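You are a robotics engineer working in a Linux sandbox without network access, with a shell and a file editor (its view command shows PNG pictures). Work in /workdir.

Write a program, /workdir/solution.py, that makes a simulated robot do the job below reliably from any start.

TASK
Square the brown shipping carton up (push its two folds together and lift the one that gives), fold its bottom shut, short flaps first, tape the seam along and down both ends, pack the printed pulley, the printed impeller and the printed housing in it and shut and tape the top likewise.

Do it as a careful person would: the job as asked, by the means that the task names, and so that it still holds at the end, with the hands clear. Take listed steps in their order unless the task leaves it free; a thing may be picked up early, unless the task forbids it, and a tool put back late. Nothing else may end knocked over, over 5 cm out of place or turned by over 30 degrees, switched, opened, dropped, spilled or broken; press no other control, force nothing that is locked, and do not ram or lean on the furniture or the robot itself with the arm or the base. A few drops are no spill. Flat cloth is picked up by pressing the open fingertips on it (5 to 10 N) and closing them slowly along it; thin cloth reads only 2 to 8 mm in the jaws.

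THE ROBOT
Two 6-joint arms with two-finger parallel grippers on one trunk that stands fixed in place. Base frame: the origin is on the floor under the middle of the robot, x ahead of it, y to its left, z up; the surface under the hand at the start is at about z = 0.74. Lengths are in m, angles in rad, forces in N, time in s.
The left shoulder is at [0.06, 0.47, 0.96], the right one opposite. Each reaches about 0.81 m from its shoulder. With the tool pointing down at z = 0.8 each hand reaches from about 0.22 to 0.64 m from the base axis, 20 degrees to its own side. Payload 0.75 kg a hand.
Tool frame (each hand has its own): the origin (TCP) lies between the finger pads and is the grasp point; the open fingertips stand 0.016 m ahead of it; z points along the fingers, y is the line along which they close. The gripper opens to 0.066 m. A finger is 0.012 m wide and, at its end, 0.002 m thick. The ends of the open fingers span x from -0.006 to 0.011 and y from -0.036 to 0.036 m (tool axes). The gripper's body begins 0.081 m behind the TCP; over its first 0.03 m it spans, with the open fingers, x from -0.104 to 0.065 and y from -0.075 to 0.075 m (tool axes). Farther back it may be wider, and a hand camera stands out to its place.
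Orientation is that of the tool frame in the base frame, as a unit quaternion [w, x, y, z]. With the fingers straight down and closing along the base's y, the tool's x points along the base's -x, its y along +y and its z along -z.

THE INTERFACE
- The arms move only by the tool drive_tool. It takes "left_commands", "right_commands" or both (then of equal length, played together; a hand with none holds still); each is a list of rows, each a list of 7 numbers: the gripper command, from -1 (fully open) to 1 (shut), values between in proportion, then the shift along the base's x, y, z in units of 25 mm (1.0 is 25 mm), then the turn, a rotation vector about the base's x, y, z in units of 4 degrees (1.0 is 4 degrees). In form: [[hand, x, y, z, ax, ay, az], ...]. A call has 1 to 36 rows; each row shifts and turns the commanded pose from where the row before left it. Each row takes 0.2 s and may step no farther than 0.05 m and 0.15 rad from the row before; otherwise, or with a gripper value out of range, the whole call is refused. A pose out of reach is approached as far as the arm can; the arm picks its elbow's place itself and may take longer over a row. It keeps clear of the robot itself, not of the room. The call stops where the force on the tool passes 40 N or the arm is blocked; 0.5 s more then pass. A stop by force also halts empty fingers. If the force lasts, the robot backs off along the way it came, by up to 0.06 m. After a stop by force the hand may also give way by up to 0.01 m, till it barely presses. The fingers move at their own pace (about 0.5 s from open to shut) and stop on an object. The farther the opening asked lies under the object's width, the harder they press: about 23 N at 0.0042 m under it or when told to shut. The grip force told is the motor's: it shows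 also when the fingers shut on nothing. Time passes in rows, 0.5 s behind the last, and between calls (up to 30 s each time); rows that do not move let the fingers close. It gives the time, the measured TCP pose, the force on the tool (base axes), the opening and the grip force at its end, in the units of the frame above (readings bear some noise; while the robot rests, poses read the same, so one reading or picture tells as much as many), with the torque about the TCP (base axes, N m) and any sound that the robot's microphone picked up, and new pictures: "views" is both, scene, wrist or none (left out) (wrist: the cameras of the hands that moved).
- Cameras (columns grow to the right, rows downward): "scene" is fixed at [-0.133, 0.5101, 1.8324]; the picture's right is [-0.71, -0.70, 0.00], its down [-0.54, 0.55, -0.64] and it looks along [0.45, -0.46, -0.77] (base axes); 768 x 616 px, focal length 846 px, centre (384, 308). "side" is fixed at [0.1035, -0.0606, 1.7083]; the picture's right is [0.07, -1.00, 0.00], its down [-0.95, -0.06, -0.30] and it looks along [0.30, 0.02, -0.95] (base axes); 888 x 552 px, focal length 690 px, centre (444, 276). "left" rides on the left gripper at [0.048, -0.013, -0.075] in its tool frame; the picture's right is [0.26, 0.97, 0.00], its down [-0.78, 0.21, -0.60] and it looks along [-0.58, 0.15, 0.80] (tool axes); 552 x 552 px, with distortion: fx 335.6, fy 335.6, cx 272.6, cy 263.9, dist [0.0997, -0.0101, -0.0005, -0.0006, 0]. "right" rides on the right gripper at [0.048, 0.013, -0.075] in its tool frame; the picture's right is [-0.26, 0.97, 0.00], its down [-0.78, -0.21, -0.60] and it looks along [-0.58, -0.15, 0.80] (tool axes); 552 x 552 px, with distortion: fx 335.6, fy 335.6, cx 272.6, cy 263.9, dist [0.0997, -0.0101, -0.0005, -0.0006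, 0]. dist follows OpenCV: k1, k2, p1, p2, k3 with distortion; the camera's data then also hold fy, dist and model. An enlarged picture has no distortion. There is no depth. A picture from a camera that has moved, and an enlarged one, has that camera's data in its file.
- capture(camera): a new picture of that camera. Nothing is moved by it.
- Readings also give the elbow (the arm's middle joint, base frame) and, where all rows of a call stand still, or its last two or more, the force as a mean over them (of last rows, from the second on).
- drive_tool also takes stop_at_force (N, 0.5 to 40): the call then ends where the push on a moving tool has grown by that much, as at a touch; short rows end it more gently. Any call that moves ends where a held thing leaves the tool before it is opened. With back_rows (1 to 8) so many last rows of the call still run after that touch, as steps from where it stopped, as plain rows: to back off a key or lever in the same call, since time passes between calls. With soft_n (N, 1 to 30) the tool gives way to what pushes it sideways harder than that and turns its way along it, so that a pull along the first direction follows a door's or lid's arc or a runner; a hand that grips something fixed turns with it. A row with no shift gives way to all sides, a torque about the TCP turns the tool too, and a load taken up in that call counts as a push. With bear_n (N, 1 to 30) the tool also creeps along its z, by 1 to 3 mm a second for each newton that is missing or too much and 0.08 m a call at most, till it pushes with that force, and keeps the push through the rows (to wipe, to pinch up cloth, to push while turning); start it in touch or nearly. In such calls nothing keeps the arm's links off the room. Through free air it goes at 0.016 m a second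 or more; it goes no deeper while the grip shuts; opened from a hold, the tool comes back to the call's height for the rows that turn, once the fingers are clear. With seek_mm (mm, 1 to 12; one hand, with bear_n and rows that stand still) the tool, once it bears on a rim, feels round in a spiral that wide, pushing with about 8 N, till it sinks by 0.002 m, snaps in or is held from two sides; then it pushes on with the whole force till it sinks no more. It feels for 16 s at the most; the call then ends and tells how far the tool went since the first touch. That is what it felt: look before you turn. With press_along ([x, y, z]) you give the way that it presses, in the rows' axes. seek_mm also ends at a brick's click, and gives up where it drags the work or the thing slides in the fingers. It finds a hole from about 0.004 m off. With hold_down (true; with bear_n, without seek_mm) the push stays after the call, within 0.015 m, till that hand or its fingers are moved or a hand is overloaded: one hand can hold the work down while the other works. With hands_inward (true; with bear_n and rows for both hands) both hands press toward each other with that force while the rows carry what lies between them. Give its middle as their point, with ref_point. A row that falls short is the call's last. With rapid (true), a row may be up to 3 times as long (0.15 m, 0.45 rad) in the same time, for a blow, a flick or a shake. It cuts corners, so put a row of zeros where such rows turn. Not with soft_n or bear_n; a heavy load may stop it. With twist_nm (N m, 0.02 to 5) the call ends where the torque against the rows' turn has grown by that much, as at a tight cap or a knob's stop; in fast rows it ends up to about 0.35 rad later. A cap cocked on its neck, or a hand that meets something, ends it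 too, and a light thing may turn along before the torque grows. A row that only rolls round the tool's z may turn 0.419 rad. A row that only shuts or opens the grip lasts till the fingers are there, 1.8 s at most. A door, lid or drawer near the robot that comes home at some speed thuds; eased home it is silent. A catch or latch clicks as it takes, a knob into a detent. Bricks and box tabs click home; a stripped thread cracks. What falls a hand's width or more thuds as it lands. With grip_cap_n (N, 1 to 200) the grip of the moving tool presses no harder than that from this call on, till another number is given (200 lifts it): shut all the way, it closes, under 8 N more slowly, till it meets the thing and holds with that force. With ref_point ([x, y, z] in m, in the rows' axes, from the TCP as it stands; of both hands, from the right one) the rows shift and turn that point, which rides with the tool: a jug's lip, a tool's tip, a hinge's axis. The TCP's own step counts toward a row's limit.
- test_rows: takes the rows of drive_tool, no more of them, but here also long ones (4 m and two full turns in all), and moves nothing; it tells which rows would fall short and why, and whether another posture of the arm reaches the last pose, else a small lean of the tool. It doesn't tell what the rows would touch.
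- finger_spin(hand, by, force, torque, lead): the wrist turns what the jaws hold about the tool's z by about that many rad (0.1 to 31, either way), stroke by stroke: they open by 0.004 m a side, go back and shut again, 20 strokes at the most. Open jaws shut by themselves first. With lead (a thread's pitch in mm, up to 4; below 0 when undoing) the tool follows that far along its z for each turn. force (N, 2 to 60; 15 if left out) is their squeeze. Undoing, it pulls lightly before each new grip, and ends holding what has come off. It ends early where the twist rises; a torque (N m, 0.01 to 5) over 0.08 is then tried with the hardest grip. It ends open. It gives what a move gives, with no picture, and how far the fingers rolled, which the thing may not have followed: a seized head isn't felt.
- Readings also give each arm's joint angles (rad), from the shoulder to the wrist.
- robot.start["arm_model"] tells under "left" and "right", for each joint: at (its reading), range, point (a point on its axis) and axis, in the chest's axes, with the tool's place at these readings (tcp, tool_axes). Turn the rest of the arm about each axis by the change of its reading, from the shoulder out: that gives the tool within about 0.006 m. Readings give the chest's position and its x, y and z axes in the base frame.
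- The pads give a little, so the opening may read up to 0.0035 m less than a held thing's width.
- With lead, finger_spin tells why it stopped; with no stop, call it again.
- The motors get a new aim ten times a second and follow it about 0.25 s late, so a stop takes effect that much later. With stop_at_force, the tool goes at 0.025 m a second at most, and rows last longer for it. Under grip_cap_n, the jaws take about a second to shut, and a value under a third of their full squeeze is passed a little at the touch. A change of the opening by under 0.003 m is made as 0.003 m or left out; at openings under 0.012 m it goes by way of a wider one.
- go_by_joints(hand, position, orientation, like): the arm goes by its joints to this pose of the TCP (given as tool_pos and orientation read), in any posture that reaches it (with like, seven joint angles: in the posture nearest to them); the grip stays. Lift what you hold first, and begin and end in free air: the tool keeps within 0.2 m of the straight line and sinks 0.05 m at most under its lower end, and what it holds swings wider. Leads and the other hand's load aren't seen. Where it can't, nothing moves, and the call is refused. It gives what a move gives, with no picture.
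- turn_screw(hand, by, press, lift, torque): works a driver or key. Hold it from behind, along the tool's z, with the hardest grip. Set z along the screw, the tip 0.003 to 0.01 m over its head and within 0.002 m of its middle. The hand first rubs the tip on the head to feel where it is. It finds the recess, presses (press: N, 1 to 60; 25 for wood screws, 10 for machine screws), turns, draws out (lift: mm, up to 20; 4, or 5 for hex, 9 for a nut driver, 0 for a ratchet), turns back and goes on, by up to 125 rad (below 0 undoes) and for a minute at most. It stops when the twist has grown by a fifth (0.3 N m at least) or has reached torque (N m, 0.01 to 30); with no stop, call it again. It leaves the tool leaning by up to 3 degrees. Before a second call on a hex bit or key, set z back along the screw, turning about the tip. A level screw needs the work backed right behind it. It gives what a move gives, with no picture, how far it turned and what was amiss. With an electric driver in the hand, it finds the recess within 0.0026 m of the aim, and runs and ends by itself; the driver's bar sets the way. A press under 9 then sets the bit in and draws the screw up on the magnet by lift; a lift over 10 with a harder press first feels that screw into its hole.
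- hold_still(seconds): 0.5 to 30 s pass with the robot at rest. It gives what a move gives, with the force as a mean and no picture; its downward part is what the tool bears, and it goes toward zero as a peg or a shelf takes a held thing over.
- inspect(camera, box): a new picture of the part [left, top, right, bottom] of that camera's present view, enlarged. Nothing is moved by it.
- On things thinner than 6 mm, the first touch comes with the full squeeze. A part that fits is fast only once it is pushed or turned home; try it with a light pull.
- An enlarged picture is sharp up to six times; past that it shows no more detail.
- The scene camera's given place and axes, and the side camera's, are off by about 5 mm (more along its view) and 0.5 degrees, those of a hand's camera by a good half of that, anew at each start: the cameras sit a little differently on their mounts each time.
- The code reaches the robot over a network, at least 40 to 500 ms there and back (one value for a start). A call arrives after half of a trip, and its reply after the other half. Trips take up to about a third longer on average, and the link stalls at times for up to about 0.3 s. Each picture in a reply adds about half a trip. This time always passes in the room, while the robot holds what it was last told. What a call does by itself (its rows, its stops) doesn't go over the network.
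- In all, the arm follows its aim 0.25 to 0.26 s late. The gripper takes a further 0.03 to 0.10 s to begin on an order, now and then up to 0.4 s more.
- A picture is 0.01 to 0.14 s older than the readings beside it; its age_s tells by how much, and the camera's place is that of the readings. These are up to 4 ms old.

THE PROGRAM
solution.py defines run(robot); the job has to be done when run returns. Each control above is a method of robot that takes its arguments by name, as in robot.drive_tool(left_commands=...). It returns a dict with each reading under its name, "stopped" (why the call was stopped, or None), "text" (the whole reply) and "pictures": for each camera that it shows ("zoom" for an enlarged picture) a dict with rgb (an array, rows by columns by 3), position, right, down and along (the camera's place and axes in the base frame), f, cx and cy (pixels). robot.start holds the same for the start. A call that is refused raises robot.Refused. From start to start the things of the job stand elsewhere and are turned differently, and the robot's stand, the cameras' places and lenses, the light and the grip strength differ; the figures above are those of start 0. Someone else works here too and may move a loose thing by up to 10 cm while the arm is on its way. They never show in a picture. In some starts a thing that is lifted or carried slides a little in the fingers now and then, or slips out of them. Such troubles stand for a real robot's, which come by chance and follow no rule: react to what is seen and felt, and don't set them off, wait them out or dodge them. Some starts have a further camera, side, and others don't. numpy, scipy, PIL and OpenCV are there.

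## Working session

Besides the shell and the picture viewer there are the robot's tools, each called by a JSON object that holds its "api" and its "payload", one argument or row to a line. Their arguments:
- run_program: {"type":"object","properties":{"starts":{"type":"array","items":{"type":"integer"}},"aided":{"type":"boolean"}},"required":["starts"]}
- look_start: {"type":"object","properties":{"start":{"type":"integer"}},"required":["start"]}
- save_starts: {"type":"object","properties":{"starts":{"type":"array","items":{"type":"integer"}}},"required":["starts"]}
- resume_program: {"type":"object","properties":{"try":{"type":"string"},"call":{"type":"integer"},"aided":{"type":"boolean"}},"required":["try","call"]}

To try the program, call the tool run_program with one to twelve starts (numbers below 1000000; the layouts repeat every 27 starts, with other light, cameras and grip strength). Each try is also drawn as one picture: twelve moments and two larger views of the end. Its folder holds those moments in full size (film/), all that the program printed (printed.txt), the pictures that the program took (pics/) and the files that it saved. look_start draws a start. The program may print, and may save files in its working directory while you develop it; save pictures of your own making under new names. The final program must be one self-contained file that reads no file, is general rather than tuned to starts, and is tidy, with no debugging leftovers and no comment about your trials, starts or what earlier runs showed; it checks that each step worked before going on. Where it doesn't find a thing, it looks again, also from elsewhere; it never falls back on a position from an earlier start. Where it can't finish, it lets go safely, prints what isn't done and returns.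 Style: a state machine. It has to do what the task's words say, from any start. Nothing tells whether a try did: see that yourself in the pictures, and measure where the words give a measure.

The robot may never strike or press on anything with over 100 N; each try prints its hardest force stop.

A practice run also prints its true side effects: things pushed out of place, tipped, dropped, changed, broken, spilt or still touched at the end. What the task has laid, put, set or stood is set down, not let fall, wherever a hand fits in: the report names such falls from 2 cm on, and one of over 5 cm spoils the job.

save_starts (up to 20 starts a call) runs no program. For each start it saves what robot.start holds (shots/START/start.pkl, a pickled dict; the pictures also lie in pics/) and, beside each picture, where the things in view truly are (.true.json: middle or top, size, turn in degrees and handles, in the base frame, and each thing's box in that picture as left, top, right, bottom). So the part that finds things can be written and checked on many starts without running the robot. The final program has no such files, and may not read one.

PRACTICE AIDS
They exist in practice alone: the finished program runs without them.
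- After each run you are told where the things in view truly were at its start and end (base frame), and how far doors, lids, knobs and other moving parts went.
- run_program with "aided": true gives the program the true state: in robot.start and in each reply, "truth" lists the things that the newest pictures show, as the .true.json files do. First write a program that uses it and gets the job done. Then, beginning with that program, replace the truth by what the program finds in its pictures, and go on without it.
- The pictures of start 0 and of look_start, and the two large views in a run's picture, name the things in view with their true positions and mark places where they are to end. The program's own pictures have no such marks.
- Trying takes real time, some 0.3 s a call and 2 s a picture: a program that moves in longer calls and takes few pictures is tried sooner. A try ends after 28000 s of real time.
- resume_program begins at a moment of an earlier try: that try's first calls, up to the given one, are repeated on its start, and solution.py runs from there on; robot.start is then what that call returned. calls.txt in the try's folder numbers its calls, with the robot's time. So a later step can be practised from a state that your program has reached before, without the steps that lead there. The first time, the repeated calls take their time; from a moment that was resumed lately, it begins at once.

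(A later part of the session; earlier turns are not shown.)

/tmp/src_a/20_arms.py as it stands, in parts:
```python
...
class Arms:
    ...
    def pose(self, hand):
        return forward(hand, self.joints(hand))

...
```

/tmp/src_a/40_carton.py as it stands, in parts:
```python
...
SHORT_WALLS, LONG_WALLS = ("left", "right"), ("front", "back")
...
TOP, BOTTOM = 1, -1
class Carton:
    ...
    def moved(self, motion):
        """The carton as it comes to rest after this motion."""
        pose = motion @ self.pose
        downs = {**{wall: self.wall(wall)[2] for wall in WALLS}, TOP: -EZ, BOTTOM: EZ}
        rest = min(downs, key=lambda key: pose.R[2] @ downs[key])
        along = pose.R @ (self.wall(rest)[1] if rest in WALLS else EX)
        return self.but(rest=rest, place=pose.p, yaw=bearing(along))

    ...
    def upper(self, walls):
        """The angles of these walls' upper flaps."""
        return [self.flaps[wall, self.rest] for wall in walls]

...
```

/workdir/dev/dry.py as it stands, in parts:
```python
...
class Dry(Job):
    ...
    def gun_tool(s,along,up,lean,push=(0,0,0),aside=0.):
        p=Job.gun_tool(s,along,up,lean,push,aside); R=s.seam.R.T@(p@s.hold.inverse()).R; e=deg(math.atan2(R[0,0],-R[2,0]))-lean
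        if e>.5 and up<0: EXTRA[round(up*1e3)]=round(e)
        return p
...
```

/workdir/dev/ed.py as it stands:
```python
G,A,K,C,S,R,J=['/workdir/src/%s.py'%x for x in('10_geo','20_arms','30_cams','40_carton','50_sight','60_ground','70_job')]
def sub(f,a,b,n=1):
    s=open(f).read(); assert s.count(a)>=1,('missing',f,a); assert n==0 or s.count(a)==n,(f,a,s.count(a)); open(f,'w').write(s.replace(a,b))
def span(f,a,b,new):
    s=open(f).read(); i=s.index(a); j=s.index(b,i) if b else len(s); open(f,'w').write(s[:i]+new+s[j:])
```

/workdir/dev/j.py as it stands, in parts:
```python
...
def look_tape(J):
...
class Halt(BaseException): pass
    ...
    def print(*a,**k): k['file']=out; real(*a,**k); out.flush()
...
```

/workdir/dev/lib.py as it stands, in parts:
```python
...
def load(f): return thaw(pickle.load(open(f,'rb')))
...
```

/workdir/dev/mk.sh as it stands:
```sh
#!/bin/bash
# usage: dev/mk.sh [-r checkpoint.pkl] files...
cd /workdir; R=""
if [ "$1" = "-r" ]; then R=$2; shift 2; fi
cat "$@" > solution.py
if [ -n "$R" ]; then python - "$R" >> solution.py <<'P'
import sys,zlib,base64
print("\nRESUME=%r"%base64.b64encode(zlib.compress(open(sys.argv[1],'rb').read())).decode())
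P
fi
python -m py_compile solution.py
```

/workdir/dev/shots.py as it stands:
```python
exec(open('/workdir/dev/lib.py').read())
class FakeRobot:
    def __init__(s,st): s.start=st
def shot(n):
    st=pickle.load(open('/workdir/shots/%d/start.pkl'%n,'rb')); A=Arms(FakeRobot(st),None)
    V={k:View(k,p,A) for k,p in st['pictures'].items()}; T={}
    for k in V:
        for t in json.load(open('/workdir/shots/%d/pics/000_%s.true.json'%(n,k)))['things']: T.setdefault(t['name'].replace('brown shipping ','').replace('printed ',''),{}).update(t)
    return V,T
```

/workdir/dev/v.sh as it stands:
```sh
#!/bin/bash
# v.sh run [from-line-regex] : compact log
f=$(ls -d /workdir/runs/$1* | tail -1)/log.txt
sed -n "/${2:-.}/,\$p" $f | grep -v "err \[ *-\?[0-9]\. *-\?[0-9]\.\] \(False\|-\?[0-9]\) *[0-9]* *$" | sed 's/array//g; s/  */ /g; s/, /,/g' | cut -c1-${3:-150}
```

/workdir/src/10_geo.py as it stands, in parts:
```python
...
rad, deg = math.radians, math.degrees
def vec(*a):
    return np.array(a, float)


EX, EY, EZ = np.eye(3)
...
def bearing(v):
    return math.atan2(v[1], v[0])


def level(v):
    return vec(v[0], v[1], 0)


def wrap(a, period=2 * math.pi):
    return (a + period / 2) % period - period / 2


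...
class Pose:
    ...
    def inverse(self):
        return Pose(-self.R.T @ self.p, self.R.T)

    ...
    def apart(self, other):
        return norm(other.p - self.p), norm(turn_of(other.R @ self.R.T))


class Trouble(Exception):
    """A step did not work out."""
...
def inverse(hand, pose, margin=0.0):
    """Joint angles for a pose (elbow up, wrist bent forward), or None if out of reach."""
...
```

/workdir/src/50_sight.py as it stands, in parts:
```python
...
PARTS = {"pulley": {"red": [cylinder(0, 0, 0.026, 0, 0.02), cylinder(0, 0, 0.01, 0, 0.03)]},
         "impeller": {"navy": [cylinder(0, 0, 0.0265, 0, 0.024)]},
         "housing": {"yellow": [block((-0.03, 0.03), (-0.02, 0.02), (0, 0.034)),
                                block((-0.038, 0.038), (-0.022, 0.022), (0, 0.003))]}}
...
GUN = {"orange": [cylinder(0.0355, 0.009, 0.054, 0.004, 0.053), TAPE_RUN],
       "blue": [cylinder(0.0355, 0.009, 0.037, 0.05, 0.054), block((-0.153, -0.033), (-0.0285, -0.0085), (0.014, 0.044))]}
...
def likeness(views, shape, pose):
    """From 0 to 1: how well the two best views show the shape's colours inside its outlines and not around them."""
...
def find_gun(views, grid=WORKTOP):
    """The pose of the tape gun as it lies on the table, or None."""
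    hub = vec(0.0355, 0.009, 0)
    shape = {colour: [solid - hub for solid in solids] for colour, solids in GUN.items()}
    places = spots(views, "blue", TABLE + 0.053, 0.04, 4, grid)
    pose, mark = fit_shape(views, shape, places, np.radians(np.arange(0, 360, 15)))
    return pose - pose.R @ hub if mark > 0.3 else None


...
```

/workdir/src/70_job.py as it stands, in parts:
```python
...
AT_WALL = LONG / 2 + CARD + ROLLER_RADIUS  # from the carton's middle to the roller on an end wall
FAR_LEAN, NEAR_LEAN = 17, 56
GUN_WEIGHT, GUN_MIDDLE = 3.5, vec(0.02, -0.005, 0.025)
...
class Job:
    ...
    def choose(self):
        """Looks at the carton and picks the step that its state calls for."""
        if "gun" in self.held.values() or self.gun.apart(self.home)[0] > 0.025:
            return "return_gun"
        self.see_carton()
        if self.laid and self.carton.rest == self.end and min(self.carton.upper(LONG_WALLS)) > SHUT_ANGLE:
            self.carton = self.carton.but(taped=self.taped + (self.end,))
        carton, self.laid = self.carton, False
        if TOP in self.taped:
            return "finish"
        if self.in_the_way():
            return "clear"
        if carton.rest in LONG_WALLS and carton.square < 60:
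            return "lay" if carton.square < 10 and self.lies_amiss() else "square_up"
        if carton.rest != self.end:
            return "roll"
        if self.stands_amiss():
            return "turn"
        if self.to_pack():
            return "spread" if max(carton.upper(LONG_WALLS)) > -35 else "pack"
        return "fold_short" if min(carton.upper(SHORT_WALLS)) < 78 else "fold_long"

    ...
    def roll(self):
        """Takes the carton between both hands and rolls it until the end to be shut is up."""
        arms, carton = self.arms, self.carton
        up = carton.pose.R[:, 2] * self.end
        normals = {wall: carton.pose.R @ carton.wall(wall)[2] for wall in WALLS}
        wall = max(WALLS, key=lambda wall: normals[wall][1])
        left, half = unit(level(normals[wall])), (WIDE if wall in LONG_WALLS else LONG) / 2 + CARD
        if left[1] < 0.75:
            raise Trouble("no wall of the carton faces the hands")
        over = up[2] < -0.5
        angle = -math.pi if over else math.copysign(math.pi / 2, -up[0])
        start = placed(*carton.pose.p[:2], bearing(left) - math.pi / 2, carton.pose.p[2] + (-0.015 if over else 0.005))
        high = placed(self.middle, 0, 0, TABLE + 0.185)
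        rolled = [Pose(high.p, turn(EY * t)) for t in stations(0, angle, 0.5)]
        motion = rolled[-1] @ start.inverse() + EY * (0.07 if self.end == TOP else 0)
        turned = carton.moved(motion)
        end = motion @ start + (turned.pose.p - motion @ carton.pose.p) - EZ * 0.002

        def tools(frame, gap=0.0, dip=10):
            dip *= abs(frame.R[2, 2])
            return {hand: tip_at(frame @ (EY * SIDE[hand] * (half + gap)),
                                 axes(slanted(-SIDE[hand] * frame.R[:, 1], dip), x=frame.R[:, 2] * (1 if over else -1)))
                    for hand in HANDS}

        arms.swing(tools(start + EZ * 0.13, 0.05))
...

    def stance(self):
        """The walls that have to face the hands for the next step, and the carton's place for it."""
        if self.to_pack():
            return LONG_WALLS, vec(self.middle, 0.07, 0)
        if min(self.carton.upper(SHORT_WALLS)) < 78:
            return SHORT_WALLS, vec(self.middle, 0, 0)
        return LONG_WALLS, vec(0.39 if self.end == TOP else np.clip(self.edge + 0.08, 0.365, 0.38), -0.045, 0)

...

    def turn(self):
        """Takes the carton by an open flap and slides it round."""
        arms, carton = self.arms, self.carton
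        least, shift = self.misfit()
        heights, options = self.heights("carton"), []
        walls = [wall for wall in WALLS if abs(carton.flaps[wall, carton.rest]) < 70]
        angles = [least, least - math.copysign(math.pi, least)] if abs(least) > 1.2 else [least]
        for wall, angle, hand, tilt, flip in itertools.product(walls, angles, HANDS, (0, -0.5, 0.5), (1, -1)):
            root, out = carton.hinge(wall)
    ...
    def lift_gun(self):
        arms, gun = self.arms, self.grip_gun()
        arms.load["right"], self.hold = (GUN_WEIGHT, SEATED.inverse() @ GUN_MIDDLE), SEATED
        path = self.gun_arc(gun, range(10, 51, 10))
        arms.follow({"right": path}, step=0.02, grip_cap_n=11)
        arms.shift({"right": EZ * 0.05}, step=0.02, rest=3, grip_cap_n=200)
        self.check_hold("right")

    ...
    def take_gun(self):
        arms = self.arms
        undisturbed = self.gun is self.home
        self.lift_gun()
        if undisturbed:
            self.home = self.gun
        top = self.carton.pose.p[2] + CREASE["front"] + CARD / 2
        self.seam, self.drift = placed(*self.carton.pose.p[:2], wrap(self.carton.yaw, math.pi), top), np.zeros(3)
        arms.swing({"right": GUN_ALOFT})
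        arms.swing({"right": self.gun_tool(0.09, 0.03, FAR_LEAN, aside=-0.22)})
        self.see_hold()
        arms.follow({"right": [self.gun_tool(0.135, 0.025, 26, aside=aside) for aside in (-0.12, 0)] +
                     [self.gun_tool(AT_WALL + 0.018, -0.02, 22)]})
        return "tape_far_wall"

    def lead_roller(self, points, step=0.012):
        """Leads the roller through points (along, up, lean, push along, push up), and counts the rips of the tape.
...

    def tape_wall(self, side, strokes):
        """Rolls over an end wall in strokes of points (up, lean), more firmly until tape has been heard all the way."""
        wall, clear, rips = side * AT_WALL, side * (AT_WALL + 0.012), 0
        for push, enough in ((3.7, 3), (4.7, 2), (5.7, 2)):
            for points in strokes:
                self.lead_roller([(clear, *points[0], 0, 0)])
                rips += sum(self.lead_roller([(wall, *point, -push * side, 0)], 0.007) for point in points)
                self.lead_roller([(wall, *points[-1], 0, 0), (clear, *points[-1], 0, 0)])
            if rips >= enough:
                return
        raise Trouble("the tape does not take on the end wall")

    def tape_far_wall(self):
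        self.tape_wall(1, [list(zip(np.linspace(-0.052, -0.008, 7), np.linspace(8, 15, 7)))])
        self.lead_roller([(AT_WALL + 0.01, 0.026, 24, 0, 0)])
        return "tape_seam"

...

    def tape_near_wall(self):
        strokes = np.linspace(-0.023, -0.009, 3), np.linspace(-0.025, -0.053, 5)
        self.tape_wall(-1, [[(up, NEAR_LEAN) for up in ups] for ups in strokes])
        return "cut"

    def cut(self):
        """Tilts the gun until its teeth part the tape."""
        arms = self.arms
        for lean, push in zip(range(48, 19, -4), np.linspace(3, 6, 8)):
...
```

```bash
cd /workdir; export OMP_NUM_THREADS=1; cat dev/lib.py dev/ev.py dev/sv.py; ls runs/*/gun_*.pkl | wc -l; ls runs/*/gun_*.pkl | tr '\n' ' '; df -h /workdir | tail -1; du -sh runs
```

```text
import pickle,sys,glob,json,os
for f in sorted(glob.glob('/workdir/src/*.py')): exec(open(f).read())
from PIL import Image
np.set_printoptions(precision=3,suppress=True,linewidth=190)
exec(open('/workdir/dev/j.py').read().split("for _n,_r in")[0])
def load(f): return thaw(pickle.load(open(f,'rb')))
def loadck(f): n,name,J=pickle.load(open(f,'rb')); return thaw(J)
def rundir(r):
    return sorted(glob.glob('/workdir/runs/%s*'%r))[-1]
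def crop(v,at,r,size,lines=(),img=None):
    c=v.pixel(at); R=r*v.focal[0]/norm(at-v.pose.p); k=size/2/R; M=np.array([[k,0,size/2-k*c[0]],[0,k,size/2-k*c[1]]])
    im=cv2.warpAffine(v.rgb if img is None else img,M,(size,size))
    for ls,col in lines:
        for q in ls:
            px=v.pixel(q)
            if px.min()>-5000: cv2.polylines(im,[((px*k+M[:,2])*8).round().astype(np.int32)],True,col,1,cv2.LINE_AA,3)
    return im
def whole(v,size,lines=()):
    k=size/max(v.size); im=np.zeros((size,size,3),np.uint8); a=cv2.resize(v.rgb,None,fx=k,fy=k,interpolation=cv2.INTER_AREA); im[:a.shape[0],:a.shape[1]]=a[:size,:size]
    for ls,col in lines:
        for q in ls:
            px=v.pixel(q)
            if px.min()>-5000: cv2.polylines(im,[(px*k*8).round().astype(np.int32)],True,col,1,cv2.LINE_AA,3)
    return im
def sheet(rows,out='/tmp/o.png'):
    w=max(len(r) for r in rows); Image.fromarray(np.vstack([np.hstack(r+[np.zeros_like(r[0])]*(w-len(r))) for r in rows])).save(out)
def rings(solids): return [s[k:k+20] for s in solids if len(s)==40 for k in(0,20)]+[s[list(i)] for s in solids if len(s)==8 for i in((0,2,6,4),(1,3,7,5))]
MAG,CYAN=(255,0,255),(0,255,255)
"""ev.py kind runglob... : refit dumped carton views"""
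exec(open('/workdir/dev/lib.py').read())
import time
kind=sys.argv[1]; fn=dict(find=find_carton,fit=lambda *a:fit_carton(*a)[1],follow=follow_carton,flat=find_flat_carton)[kind]
def prep(f):
    d=load(f); ck=loadck(sorted(glob.glob(os.path.dirname(f)+'/ck_*.pkl'))[-1])
    for v in d['views']:
        if not hasattr(v,'robot'):
            v.edge=ck.ground.edge; v.robot=[s for h in HANDS for s in arm_solids(h,v.joints[h]+ck.arms.zero[h],.066)]
    for a in d['args']:
        for c in (a if isinstance(a,list) else [a]):
            if isinstance(c,Carton) and not hasattr(c,'taped'): c.taped=()
    return d
if __name__=='__main__':
  E=[]
  for g in sys.argv[2:]:
    for f in sorted(glob.glob('/workdir/runs/%s*/c%s_*.pkl'%(g,kind))):
        d=prep(f); T=d['true']
        if T is None: continue
        C=fn(d['views'],*d['args']); e=[cdiff(c,T)*1e3 if c else 99 for c in(d['result'],C)]; E.append(e)
        if max(e)>14: print(f[14:],'was %.0f now %.0f'%tuple(e),cs(C),'|',cs(T),flush=True)
  print(len(E),np.median(E,0),np.mean(np.array(E)>20,0))
"""sv.py size dump... : result (magenta) and truth (cyan) over each view of carton dumps"""
exec(open('/workdir/dev/lib.py').read())
rows=[]; size=int(sys.argv[1])
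for f in sys.argv[2:]:
    d=load(glob.glob('/workdir/runs/'+f+'*')[0]); C,T=d['result'],d['true']; print(f,cs(C),'|',cs(T),[v.name for v in d['views']])
    rows.append([crop(v,(T or C).pose.p,.24,size,[(c.panels(),col) for c,col in((T,CYAN),(C,MAG)) if c]) for v in d['views']][:4])
sheet(rows)
36
runs/046_start15/gun_043.pkl runs/048_start0/gun_043.pkl runs/048_start15/gun_043.pkl runs/048_start3/gun_043.pkl runs/049_start15/gun_229.pkl runs/049_start15/gun_234.pkl runs/049_start15/gun_264.pkl runs/049_start15/gun_312.pkl runs/049_start15/gun_317.pkl runs/049_start15/gun_384.pkl runs/050_start114/gun_043.pkl runs/050_start117/gun_043.pkl runs/050_start121/gun_043.pkl runs/050_start123/gun_043.pkl runs/050_start125/gun_043.pkl runs/050_start125/gun_265.pkl runs/050_start125/gun_270.pkl runs/050_start125/gun_351.pkl runs/050_start130/gun_043.pkl runs/055_start123/gun_294.pkl runs/055_start123/gun_299.pkl runs/055_start123/gun_457.pkl runs/055_start123/gun_462.pkl runs/055_start123/gun_467.pkl runs/055_start123/gun_472.pkl runs/055_start123/gun_492.pkl runs/055_start123/gun_497.pkl runs/055_start123/gun_514.pkl runs/055_start123/gun_519.pkl runs/055_start123/gun_538.pkl runs/055_start123/gun_543.pkl runs/055_start123/gun_562.pkl runs/055_start123/gun_567.pkl runs/058_start123/gun_396.pkl runs/059_start123/gun_391.pkl runs/060_start123/gun_444.pkl /dev/vda        252G  4.8G   77G   6% /
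3.1G	runs
```

```bash
cd /workdir; sed -n 1,135p src/30_cams.py
```

```text
# ----------------------------------------------------------------- cameras

COLOURS = {  # lowest and highest hue in degrees, least saturation
    "table": (75, 203, 0.15), "brown": (15, 55, 0.1), "red": (-70, 10, 0.2), "yellow": (37, 72, 0.42),
    "navy": (214, 250, 0.52), "orange": (22, 39, 0.42), "blue": (205, 224, 0.45)}


class View:
    """One picture, freed of its distortion, with its camera's lens and true pose."""

    def __init__(self, name, picture, arms, edge=0.0):
        self.name, self.rgb, self.layers, self.edge = name, np.ascontiguousarray(picture["rgb"]), {}, edge
        self.robot = [solid for hand in HANDS for solid in arm_solids(hand, arms.joints(hand), arms.gap(hand))]
        self.focal = vec(picture["f"], picture.get("fy") or picture["f"])
        self.centre = vec(picture["cx"], picture["cy"]) - 0.5
        self.size = np.array(self.rgb.shape[1::-1])
        if picture.get("dist") is not None:
            lens = np.vstack([np.column_stack([np.diag(self.focal), self.centre]), EZ])
            self.rgb = cv2.undistort(self.rgb, lens, np.asarray(picture["dist"], float))
        R = np.column_stack([picture[key] for key in ("right", "down", "along")])
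        self.pose = self.told = Pose(picture["position"], Rotation.from_matrix(R).as_matrix())
        self.joints = {hand: arms.told_joints(hand) for hand in HANDS}
        if name in HANDS:
            self.mount = arms.told_pose(name).inverse() @ self.told

    def correct(self, zero, errors):
        """Puts the camera where it truly is, given the joints' zero errors and the mounts' errors."""
        error = errors.get(self.name, np.zeros(6))
        base = self.told
        if self.name in HANDS:
            base = forward(self.name, self.joints[self.name] + zero[self.name]) @ self.mount
        self.pose = base @ Pose(error[:3], turn(error[3:]))
        return self

    def pixel(self, points):
        """Where points show; those behind the camera land far outside."""
        d = (np.asarray(points, float) - self.pose.p) @ self.pose.R
        px = d[..., :2] / np.maximum(d[..., 2:], 0.01) * self.focal + self.centre
        return np.where(d[..., 2:] > 0.01, np.clip(px, -1e4, 1e4), -1e4)

    def ray(self, pixels):
        n = (np.asarray(pixels, float) - self.centre) / self.focal
        return np.concatenate([n, np.ones(n.shape[:-1] + (1,))], -1) @ self.pose.R.T

    def sample(self, image, points, blend=cv2.INTER_LINEAR):
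        """The image's values at a grid of points; zero outside the picture."""
        px = self.pixel(points).astype(np.float32)
        return cv2.remap(image, px[..., 0], px[..., 1], blend)

    def mask(self, colour):
        """1 where the picture has that colour, else 0."""
        if colour not in self.layers:
            smooth = cv2.GaussianBlur(self.rgb.astype(np.float32), (0, 0), 0.8)
            hue, saturation, value = cv2.split(cv2.cvtColor(smooth, cv2.COLOR_RGB2HSV))
            low, high, least = COLOURS[colour]
            fits = ((hue - low) % 360 < high - low) & (saturation > least) & (saturation * value > 9)
            if colour == "brown":  # in a strong light card looks grey, which can be told only against the table
                x, y = self.backdrop()
                fits |= (saturation < 0.15) & (value > 85) & (x > 0.27) & (x < 0.57) & (np.abs(y) < 0.6)
            self.layers[colour] = fits.astype(np.float32)
        return self.layers[colour]

    def backdrop(self):
        """For each pixel the x and y at which its ray meets the table's plane."""
        rays = self.ray(np.stack(np.meshgrid(*map(np.arange, self.size)), -1))
        return np.moveaxis(self.pose.p + rays * (TABLE - self.pose.p[2]) / np.minimum(rays[..., 2:], -1e-3), -1, 0)[:2]

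    def clear(self):
        """0 where the robot's own arms are in the picture, else 1."""
        clear = np.ones(self.size[::-1], np.float32)
        for solid in self.robot:
            window, mask = self.outline([solid], 4)
            clear[window] *= 1 - cv2.dilate(mask, box_kernel(9))
        return clear

    def evidence(self, colour):
        """How much each pixel speaks for a thing of that colour: the table rules it out, anything else may hide it."""
        if ("for", colour) not in self.layers:
            doubt, seen = 0.15, self.mask(colour)
            if colour == "brown":  # the floor in front of the table may be brown too
                doubt, seen = 0.03, seen * np.where(self.backdrop()[0] > self.edge, 1, 0.05).astype(np.float32)
            self.layers["for", colour] = (1 + doubt) * seen - (1 - doubt) * self.mask("table") * self.clear() - doubt
        return self.layers["for", colour]

    def slopes(self):
        """The products xx, xy and yy of the picture's slopes in colour."""
        if "slopes" not in self.layers:
            light = cv2.GaussianBlur(np.log(self.rgb.astype(np.float32) + 25), (0, 0), 1.2)
            x, y = (cv2.Sobel(light, -1, k, 1 - k, scale=1 / 8) for k in (1, 0))
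            products = np.stack([(a * b).mean(-1) for a, b in ((x, x), (x, y), (y, y))], -1)
            self.layers["slopes"] = products * self.clear()[..., None]
        return self.layers["slopes"]

    def outline(self, solids, margin=0):
        """The pixels that some convex solids cover, as a window of the picture and a mask in it."""
        corners = [self.pixel(solid) for solid in solids]
        every = np.concatenate(corners)
        low = np.clip(every.min(0).astype(int) - margin, 0, self.size)
        high = np.clip(every.max(0).astype(int) + margin + 2, 0, self.size)
        if (high <= low).any() or every.min() <= -1e4:
            return np.s_[:1, :1], np.zeros((1, 1), np.uint8)
        mask = np.zeros((high - low)[::-1], np.uint8)
        for px in corners:
            cv2.fillConvexPoly(mask, cv2.convexHull(np.round((px - low) * 8).astype(np.int32)), 1, shift=3)
        return np.s_[low[1]:high[1], low[0]:high[0]], mask


class Map:
    """A grid over the table, rows along x and columns along y."""

    def __init__(self, cell, xs=(0.12, 0.84), ys=(-0.8, 0.7)):
        self.cell, self.corner = cell, vec(xs[0], ys[0])
        self.xy = np.stack(np.meshgrid(np.arange(*xs, cell), np.arange(*ys, cell), indexing="ij"), -1)

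    def at(self, z):
        return np.concatenate([self.xy, np.full(self.xy.shape[:2] + (1,), z)], -1)

    def index(self, point):
        i = np.round((np.asarray(point)[..., :2] - self.corner) / self.cell).astype(int)
        return np.clip(i[..., 0], 0, self.xy.shape[0] - 1), np.clip(i[..., 1], 0, self.xy.shape[1] - 1)


def box_kernel(n):
    return np.ones((n, n), np.uint8)


class Calibration:
    """Finds the joints' zero errors and the cameras' true mounts by matching the table's grain between pictures."""

    GRID = Map(0.00125)
    PATCH = 22

    def __init__(self, views):
        self.views = views
        self.names = sorted({view.name for view in views})
```

```bash
cd /workdir; export OMP_NUM_THREADS=1; cat > dev/eg.py <<'E'
exec(open('/workdir/dev/lib.py').read())
for f in sorted(glob.glob('/workdir/runs/05*/gun_*.pkl')+glob.glob('/workdir/runs/06*/gun_*.pkl')):
    d=load(f); t=d['TR'].get('blue tape gun')
    for v in d['views']:
        if not hasattr(v,'robot'): v.robot=[]; v.edge=0.2
    r=find_gun(d['views'],*d['args'])
    print(f[14:],len(d['views']),r and (r.p[:2]*1e3).round(),r and round(deg(bearing(r.R[:,0]))),r and '%.2f'%likeness(d['views'],GUN,r),r and ['%.2f'%likeness(d['views'],{c:GUN[c]},r) for c in GUN],t and (np.round(t['centre'][:2]*1e3),t['yaw'],t['tilt'],t['call']>=d['since']),flush=True)
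E
python dev/eg.py 2>&1 | sed 's/array//g'
```

```text
Traceback (most recent call last):
  File "/workdir/dev/eg.py", line 7, in <module>
    print(f[14:],len(d['views']),r and (r.p[:2]*1e3).round(),r and round(deg(bearing(r.R[:,0]))),r and '%.2f'%likeness(d['views'],GUN,r),r and ['%.2f'%likeness(d['views'],{c:GUN[c]},r) for c in GUN],t and (np.round(t['centre'][:2]*1e3),t['yaw'],t['tilt'],t['call']>=d['since']),flush=True)
                                                                                                                                                                                                                       ~~~~~~~~~~~~~~~^~~~
TypeError: can't multiply sequence by non-int of type 'float'
```

```bash
cd /workdir; export OMP_NUM_THREADS=1; sed -i "s/np.round(t\['centre'\]\[:2\]\*1e3)/np.round(np.array(t['centre'][:2])*1e3)/" dev/eg.py; python dev/eg.py 2>&1 | sed 's/array//g; s/_start/_/'
```

```text
050_114/gun_043.pkl 24 [ 581. -683.] 5 0.58 ['0.40', '0.81'] (([ 577., -667.]), 8.0, 0, False)
050_117/gun_043.pkl 24 [ 414. -463.] 25 0.62 ['0.54', '0.84'] (([ 413., -465.]), 25.0, 0, True)
050_121/gun_043.pkl 24 [ 446. -454.] -8 0.71 ['0.62', '0.88'] (([ 450., -452.]), -8.0, 0, True)
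050_123/gun_043.pkl 24 [ 423. -488.] 7 0.66 ['0.51', '0.94'] (([ 424., -485.]), 8.0, 0, True)
050_125/gun_043.pkl 24 [ 497. -452.] 5 0.66 ['0.53', '0.89'] (([ 492., -454.]), 5.0, 0, True)
050_125/gun_265.pkl 3 [ 497. -453.] 5 0.64 ['0.48', '0.87'] (([ 492., -454.]), 5.0, 0, True)
050_125/gun_270.pkl 3 [ 495. -454.] 5 0.55 ['0.43', '0.70'] (([ 492., -454.]), 5.0, 0, True)
050_125/gun_351.pkl 3 [ 503. -449.] 10 0.65 ['0.50', '0.87'] (([ 499., -451.]), 10.0, 0, True)
050_130/gun_043.pkl 24 [ 467. -565.] -5 0.62 ['0.44', '0.86'] (([ 468., -561.]), -4.0, 0, True)
055_123/gun_294.pkl 3 [ 423. -488.] 7 0.65 ['0.51', '0.89'] (([ 424., -485.]), 8.0, 0, True)
055_123/gun_299.pkl 3 [ 419. -491.] 1 0.43 ['0.36', '0.52'] (([ 424., -485.]), 8.0, 0, True)
055_123/gun_457.pkl 3 [ 427. -679.] 162 0.37 ['0.51', '0.14'] (([500.,  42.]), 100.0, 180, True)
055_123/gun_462.pkl 3 [ 429. -658.] -65 0.45 ['0.57', '0.00'] (([500.,  42.]), 100.0, 180, True)
055_123/gun_467.pkl 3 [ 428. -754.] 106 0.39 ['0.48', '0.05'] (([500.,  42.]), 100.0, 180, False)
055_123/gun_472.pkl 3 None None None None (([500.,  42.]), 100.0, 180, False)
055_123/gun_492.pkl 3 [ 426. -713.] 59 0.45 ['0.65', '0.00'] (([500.,  42.]), 100.0, 180, True)
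055_123/gun_497.pkl 3 None None None None (([500.,  42.]), 100.0, 180, True)
055_123/gun_514.pkl 3 [ 428. -715.] 60 0.43 ['0.61', '0.00'] (([500.,  42.]), 100.0, 180, True)
055_123/gun_519.pkl 3 None None None None (([500.,  42.]), 100.0, 180, True)
055_123/gun_538.pkl 3 [ 428. -713.] 57 0.42 ['0.61', '0.00'] (([500.,  42.]), 100.0, 180, True)
055_123/gun_543.pkl 3 None None None None (([500.,  42.]), 100.0, 180, True)
055_123/gun_562.pkl 3 [ 433. -715.] 60 0.43 ['0.61', '0.00'] (([500.,  42.]), 100.0, 180, True)
055_123/gun_567.pkl 3 None None None None (([500.,  42.]), 100.0, 180, True)
058_123/gun_396.pkl 3 [ 437. -488.] 6 0.65 ['0.51', '0.89'] (([ 437., -484.]), 8.0, 0, True)
059_123/gun_391.pkl 3 [ 427. -487.] 7 0.64 ['0.50', '0.88'] (([ 429., -484.]), 8.0, 0, True)
060_123/gun_444.pkl 3 [ 438. -487.] 7 0.65 ['0.51', '0.89'] (([ 439., -484.]), 8.0, 0, True)
```

```bash
cd /workdir; export OMP_NUM_THREADS=1; cat > /tmp/e.py <<'E'
exec(open('/workdir/dev/ed.py').read())
sub(S,"    return pose - pose.R @ hub if mark > 0.3 else None","    return pose - pose.R @ hub if mark > 0.3 and likeness(views, {\"blue\": shape[\"blue\"]}, pose) > 0.3 else None")
sub(J,"""        undisturbed = self.gun is self.home
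        self.lift_gun()
        if undisturbed:
            self.home = self.gun
""","""        left_at = self.gun
        self.lift_gun()
        if self.gun.apart(left_at)[0] > 0.02:  # someone has given it a new place
            self.home = self.gun
""")
span(J,"    def tape_wall(self","    def tape_far_wall",'''    def tape_wall(self, side, strokes):
        """Rolls over an end wall in strokes of points (up, lean); then beside them, until tape has been heard all the way."""
        wall, clear, rips = side * AT_WALL, side * (AT_WALL + 0.012), 0
        for push, aside, enough in ((3.7, 0, 3), (4.3, 0.01, 3), (4.3, -0.02, 2), (5.5, 0.01, 2)):
            self.seam += self.seam.R @ EY * aside
            for points in strokes:
                self.lead_roller([(clear, *points[0], 0, 0)])
                rips += sum(self.lead_roller([(wall, *point, -push * side, 0)], 0.007) for point in points)
                self.lead_roller([(wall, *points[-1], 0, 0), (clear, *points[-1], 0, 0)])
            if rips >= enough:
                return
        raise Trouble("the tape does not take on the end wall")

''')
span(J,"    def tape_near_wall","    def cut",'''    def tape_near_wall(self):
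        """At this lean the gun hangs lower and more to the right than the joints tell."""
        self.seam += self.seam.R @ EY * 0.015
        strokes = np.linspace(-0.022, 0.002, 5), np.linspace(-0.016, -0.048, 5)
        self.tape_wall(-1, [[(up, NEAR_LEAN) for up in ups] for ups in strokes])
        return "cut"

''')
sub(J,"FAR_LEAN, NEAR_LEAN = 17, 56","NEAR_LEAN = 56")
sub(J,"self.gun_tool(0.09, 0.03, FAR_LEAN, aside=-0.22)","self.gun_tool(0.09, 0.03, 17, aside=-0.22)")
sub(J,"""        if self.stands_amiss():
            return "turn"
""","""        if self.stands_amiss():
            return "roll" if min(carton.upper(LONG_WALLS)) > 30 and abs(self.misfit()[0]) < 0.7 else "turn"
""")
sub(J,'''rolls it until the end to be shut is up."""''','''rolls it until the end to be shut is up, and sets it in place."""''')
sub(J,"""        angle = -math.pi if over else math.copysign(math.pi / 2, -up[0])
""","""        angle = -math.pi if over else math.copysign(math.pi / 2, -up[0]) * (carton.rest != self.end)
""")
sub(J,"""        motion = rolled[-1] @ start.inverse() + EY * (0.07 if self.end == TOP else 0)
""","""        motion = rolled[-1] @ start.inverse()
        motion += self.stance(carton.moved(motion))[1] - level(high.p)
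""")
span(J,"    def stance(self)","    def turn(self)",'''    def stance(self, carton):
        """The walls that have to face the hands for the next step, and the carton's place for it."""
        if self.end == TOP and len(self.packed) < len(PARTS):
            return LONG_WALLS, vec(self.middle, 0.07, 0)
        if min(carton.upper(SHORT_WALLS)) < 78:
            return SHORT_WALLS, vec(self.middle, 0, 0)
        return LONG_WALLS, vec(0.39 if self.end == TOP else np.clip(self.edge + 0.08, 0.365, 0.38), -0.045, 0)

    def misfit(self):
        """The turn and the shift that would bring the carton into that stance."""
        walls, place = self.stance(self.carton)
        angle = wrap((math.pi / 2 if walls == SHORT_WALLS else 0) - self.carton.yaw, math.pi)
        return angle, place - level(self.carton.pose.p)

    def stands_amiss(self):
        angle, shift = self.misfit()
        return abs(angle) > 0.14 or abs(shift[0]) > 0.018 or abs(shift[1]) > (0.035 if self.stance(self.carton)[1][1] >= 0 else 0.02)

''')
E
python /tmp/e.py; cat > dev/x.py <<'E'
FIX=False; MAXT=4
def STOP(J,name):
    if name in('roll','finish') and J.taped: look_tape(J)
E
python dev/dry.py 15 9 | tail -20; dev/mk.sh -r runs/061_start123/ck_388_return_gun.pkl src/*.py dev/j.py dev/x.py
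```

```text
-- 15 The carton is packed and taped shut.
extra lean {-22: 5, -16: 5, -10: 5, -4: 5, -24: 5, -32: 5, -40: 5, -48: 5, -56: 5} t=869 mid 0.395 shelf 0.34 edge 0.19 depth 0.65 clear lay .. pack pack pack ..
   tape_seam2 {'q5': 0.259}
-- 9 The carton is packed and taped shut.
extra lean {-22: 5, -16: 5, -10: 5, -4: 5, -24: 5, -32: 5, -40: 5, -48: 5, -56: 5} t=873 mid 0.375 shelf 0.34 edge 0.19 depth 0.55 clear lay .. pack pack pack ..
   tape_far_wall2 {'ground': 0.007}
   tape_seam2 {'q5': 0.259}
```

{"api": "resume_program", "payload": {
  "try": "061_start123",
  "call": 388,
  "aided": true
}}

```text
start 123: the program ran to its end; ended at 1073 s after 181 calls; force stops 1, the hardest at 40 N; side effects: none; picture: runs/062_start123/film.png
truly, at the start (base frame, m): brown shipping carton middle [0.37, -0.095, 0.742], turned -90.0 degrees; printed pulley middle [0.282, 0.121, 0.755], turned -2.0 degrees; brown shipping carton inside top [0.325, -0.095, 0.818], turned -90.0 degrees; printed impeller middle [0.585, 0.117, 0.754], turned 124.0 degrees; printed housing middle [0.429, 0.256, 0.757], turned -140.0 degrees; brown shipping carton back wall middle [0.37, -0.245, 0.751], turned to 178.0 degrees (shut 90.0, open 0.0); brown shipping carton right wall middle [0.37, -0.28, 0.744], turned to 2.0 degrees (shut 90.0, open 0.0); brown shipping carton back bottom flap middle [0.281, -0.245, 0.751], turned to 0.0 degrees (shut 90.0, open 0.0); brown shipping carton back top flap middle [0.459, -0.245, 0.751], turned to 0.0 degrees (shut 90.0, open 0.0); brown shipping carton right bottom flap middle [0.285, -0.28, 0.744], turned to -0.0 degrees (shut 90.0, open 0.0); brown shipping carton right top flap middle [0.455, -0.28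, 0.744], turned to -0.0 degrees (shut 90.0, open 0.0); brown shipping carton left wall middle [0.37, -0.06, 0.748], turned to 2.0 degrees (shut 90.0, open 0.0); brown shipping carton front bottom flap middle [0.281, -0.095, 0.742], turned to 0.0 degrees (shut 90.0, open 0.0); brown shipping carton front top flap middle [0.459, -0.095, 0.742], turned to 0.0 degrees (shut 90.0, open 0.0); brown shipping carton left bottom flap middle [0.285, -0.06, 0.748], turned to 0.0 degrees (shut 90.0, open 0.0); brown shipping carton left top flap middle [0.455, -0.06, 0.748], turned to 0.0 degrees (shut 90.0, open 0.0)
truly, at the end (base frame, m): brown shipping carton middle [0.43, 0.082, 0.742], turned 173.0 degrees; printed pulley middle [0.249, 0.347, 0.755], turned 43.0 degrees; brown shipping carton inside top [0.436, 0.126, 0.818], turned 173.0 degrees; printed impeller middle [0.312, 0.437, 0.754], turned 64.0 degrees; printed housing middle [0.343, 0.345, 0.757], turned -74.0 degrees; extruder cover middle [0.44, 0.63, 0.831], turned -90.0 degrees; blue tape gun middle [0.44, -0.483, 0.769], turned 8.0 degrees; red scrap tray middle [0.49, 0.38, 0.754], turned -90.0 degrees; brown shipping carton right bottom flap middle [0.36, 0.138, 0.82], turned to 90.5 degrees (shut 90.0, open 0.0); brown shipping carton back bottom flap middle [0.431, 0.133, 0.857], turned to 89.9 degrees (shut 90.0, open 0.0)
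truly, parts that move: brown shipping carton back wall turns from 90 (shut) to 0 (open) degrees: 178 at the start, 92.4 to 178 on the way, 92.4 at the end; brown shipping carton right wall turns from 90 (shut) to 0 (open) degrees: 2 at the start, 2 to 87.6 on the way, 87.6 at the end; brown shipping carton back bottom flap turns from 90 (shut) to 0 (open) degrees: 0 at the start, 0 to 90.2 on the way, 89.9 at the end; brown shipping carton back top flap turns from 90 (shut) to 0 (open) degrees: 0 at the start, -8.5 to 14.1 on the way, 1.3 at the end; brown shipping carton right bottom flap turns from 90 (shut) to 0 (open) degrees: -0 at the start, -0 to 92.4 on the way, 90.5 at the end; brown shipping carton right top flap turns from 90 (shut) to 0 (open) degrees: -0 at the start, -0.2 to 1.5 on the way, 1.1 at the end; brown shipping carton left wall turns from 90 (shut) to 0 (open) degrees: 2 at the start, 2 to 87.6 on the way, 87.6 at the end; brown shipping carton front bottom flap turns from 90 (shut) to 0 (open) degrees: 0 at the start, 0 to 90.4 on the way, 90.2 at the end
END choose #569 t=1073 troubles 2
```

```bash
cd /workdir; dev/v.sh 062 . 200; ls runs/062_start123/ | tr '\n' ' '
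```

```text
>return_gun #388 t=673
 gun #398 (([ 439.,-486.]),6.9) | true ([0.44,-0.483,0.769],8.0,0)
 find #403 BOT(365,-41) y1 sq88 f[77,92,80,92] | true BOT(363,-37) y2 sq88 f[90,92,90,92] d18 
>roll #403 t=704
roll: stopped in row 6 (right hand): the force on the tool passed its limit at 40 N (the readings are from after the stop); the commanded pose is now the measured one
 find #438 TOP(456,63) y-173 sq92 f[-4,0,3,-2] | true BOT(454,73) y8 sq88 f[90,91,90,92] d72 MISSEEN
>turn #438 t=772
 follow #441 TOP(456,61) y-173 sq92 f[-4,0,3,-2] | true BOT(454,73) y8 sq88 f[90,91,90,92] d72 MISSEEN
 find #452 TOP(509,61) y-180 sq93 f[-6,-1,7,-2] | true BOT(507,75) y0 sq88 f[90,91,90,92] d75 MISSEEN
>turn #452 t=803
 follow #455 TOP(509,60) y-180 sq93 f[-6,-1,7,-2] | true BOT(507,75) y0 sq88 f[90,91,90,92] d75 MISSEEN
 find #466 TOP(534,45) y-181 sq94 f[-3,4,2,-2] | true BOT(530,55) y-0 sq88 f[90,91,90,92] d78 MISSEEN
>turn #466 t=837
 follow #469 TOP(534,46) y-180 sq94 f[-3,4,2,-2] | true BOT(530,55) y-0 sq88 f[90,91,90,92] d78 MISSEEN
 find #480 TOP(502,60) y-163 sq90 f[-1,-2,-14,14] | true front(490,93) y18 sq88 d75 MISSEEN
>turn #480 t=866
 follow #483 TOP(499,51) y-167 sq90 f[-1,-2,-14,14] | true front(490,93) y18 sq88 d84 MISSEEN
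turn: the carton has been moved
 find #498 TOP(502,63) y-162 sq90 f[18,-3,-16,14] | true front(490,93) y18 sq88 d75 MISSEEN
>turn #498 t=898
 follow #501 TOP(502,60) y-163 sq90 f[18,-3,-16,14] | true front(490,93) y18 sq88 d76 MISSEEN
 find #512 TOP(460,39) y-185 sq89 f[20,-5,-18,12] | true front(456,71) y-5 sq88 d79 MISSEEN
>turn #512 t=929
 follow #515 TOP(460,37) y-186 sq89 f[20,-5,-18,12] | true front(456,71) y-5 sq88 d77 MISSEEN
 find #526 TOP(436,40) y-193 sq90 f[21,-7,-34,12] | true front(434,71) y-12 sq88 d77 MISSEEN
>turn #526 t=963
 follow #529 TOP(437,42) y-192 sq90 f[21,-7,-34,12] | true front(434,71) y-12 sq88 d79 MISSEEN
 find #540 TOP(429,44) y-192 sq90 f[21,-3,-34,12] | true front(428,74) y-12 sq88 d78 MISSEEN
>turn #540 t=996
 follow #543 TOP(430,44) y-193 sq90 f[21,-3,-34,12] | true front(428,74) y-12 sq88 d78 MISSEEN
 find #554 TOP(427,50) y-189 sq90 f[21,-3,-30,11] | true front(425,82) y-8 sq88 d76 MISSEEN
>turn #554 t=1028
 follow #557 TOP(427,50) y-188 sq90 f[21,-3,-30,11] | true front(425,82) y-8 sq88 d77 MISSEEN
 find #568 TOP(430,51) y-188 sq90 f[21,-4,-30,11] | true front(427,82) y-7 sq88 d77 MISSEEN
Stuck at turn. Not done: packing the pulley,packing the impeller,packing the housing,taping the top.
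END #569 t=1073 cpu=170
calls.txt cfind_403.pkl cfind_438.pkl cfind_452.pkl cfind_466.pkl cfind_480.pkl cfind_498.pkl cfind_512.pkl cfind_526.pkl cfind_540.pkl cfind_554.pkl cfind_568.pkl cfollow_417.pkl cfollow_441.pkl cfollow_455.pkl cfollow_469.pkl cfollow_483.pkl cfollow_501.pkl cfollow_515.pkl cfollow_529.pkl cfollow_543.pkl cfollow_557.pkl ck_388_return_gun.pkl ck_398_choose.pkl ck_403_roll.pkl ck_433_choose.pkl ck_438_turn.pkl ck_447_choose.pkl ck_452_turn.pkl ck_461_choose.pkl ck_466_turn.pkl ck_475_choose.pkl ck_480_turn.pkl ck_493_choose.pkl ck_498_turn.pkl ck_507_choose.pkl ck_512_turn.pkl ck_521_choose.pkl ck_526_turn.pkl ck_535_choose.pkl ck_540_turn.pkl ck_549_choose.pkl ck_554_turn.pkl ck_563_choose.pkl film film.png gun_398.pkl log.pkl log.txt pics printed.txt solution.py tape_413.png 
```

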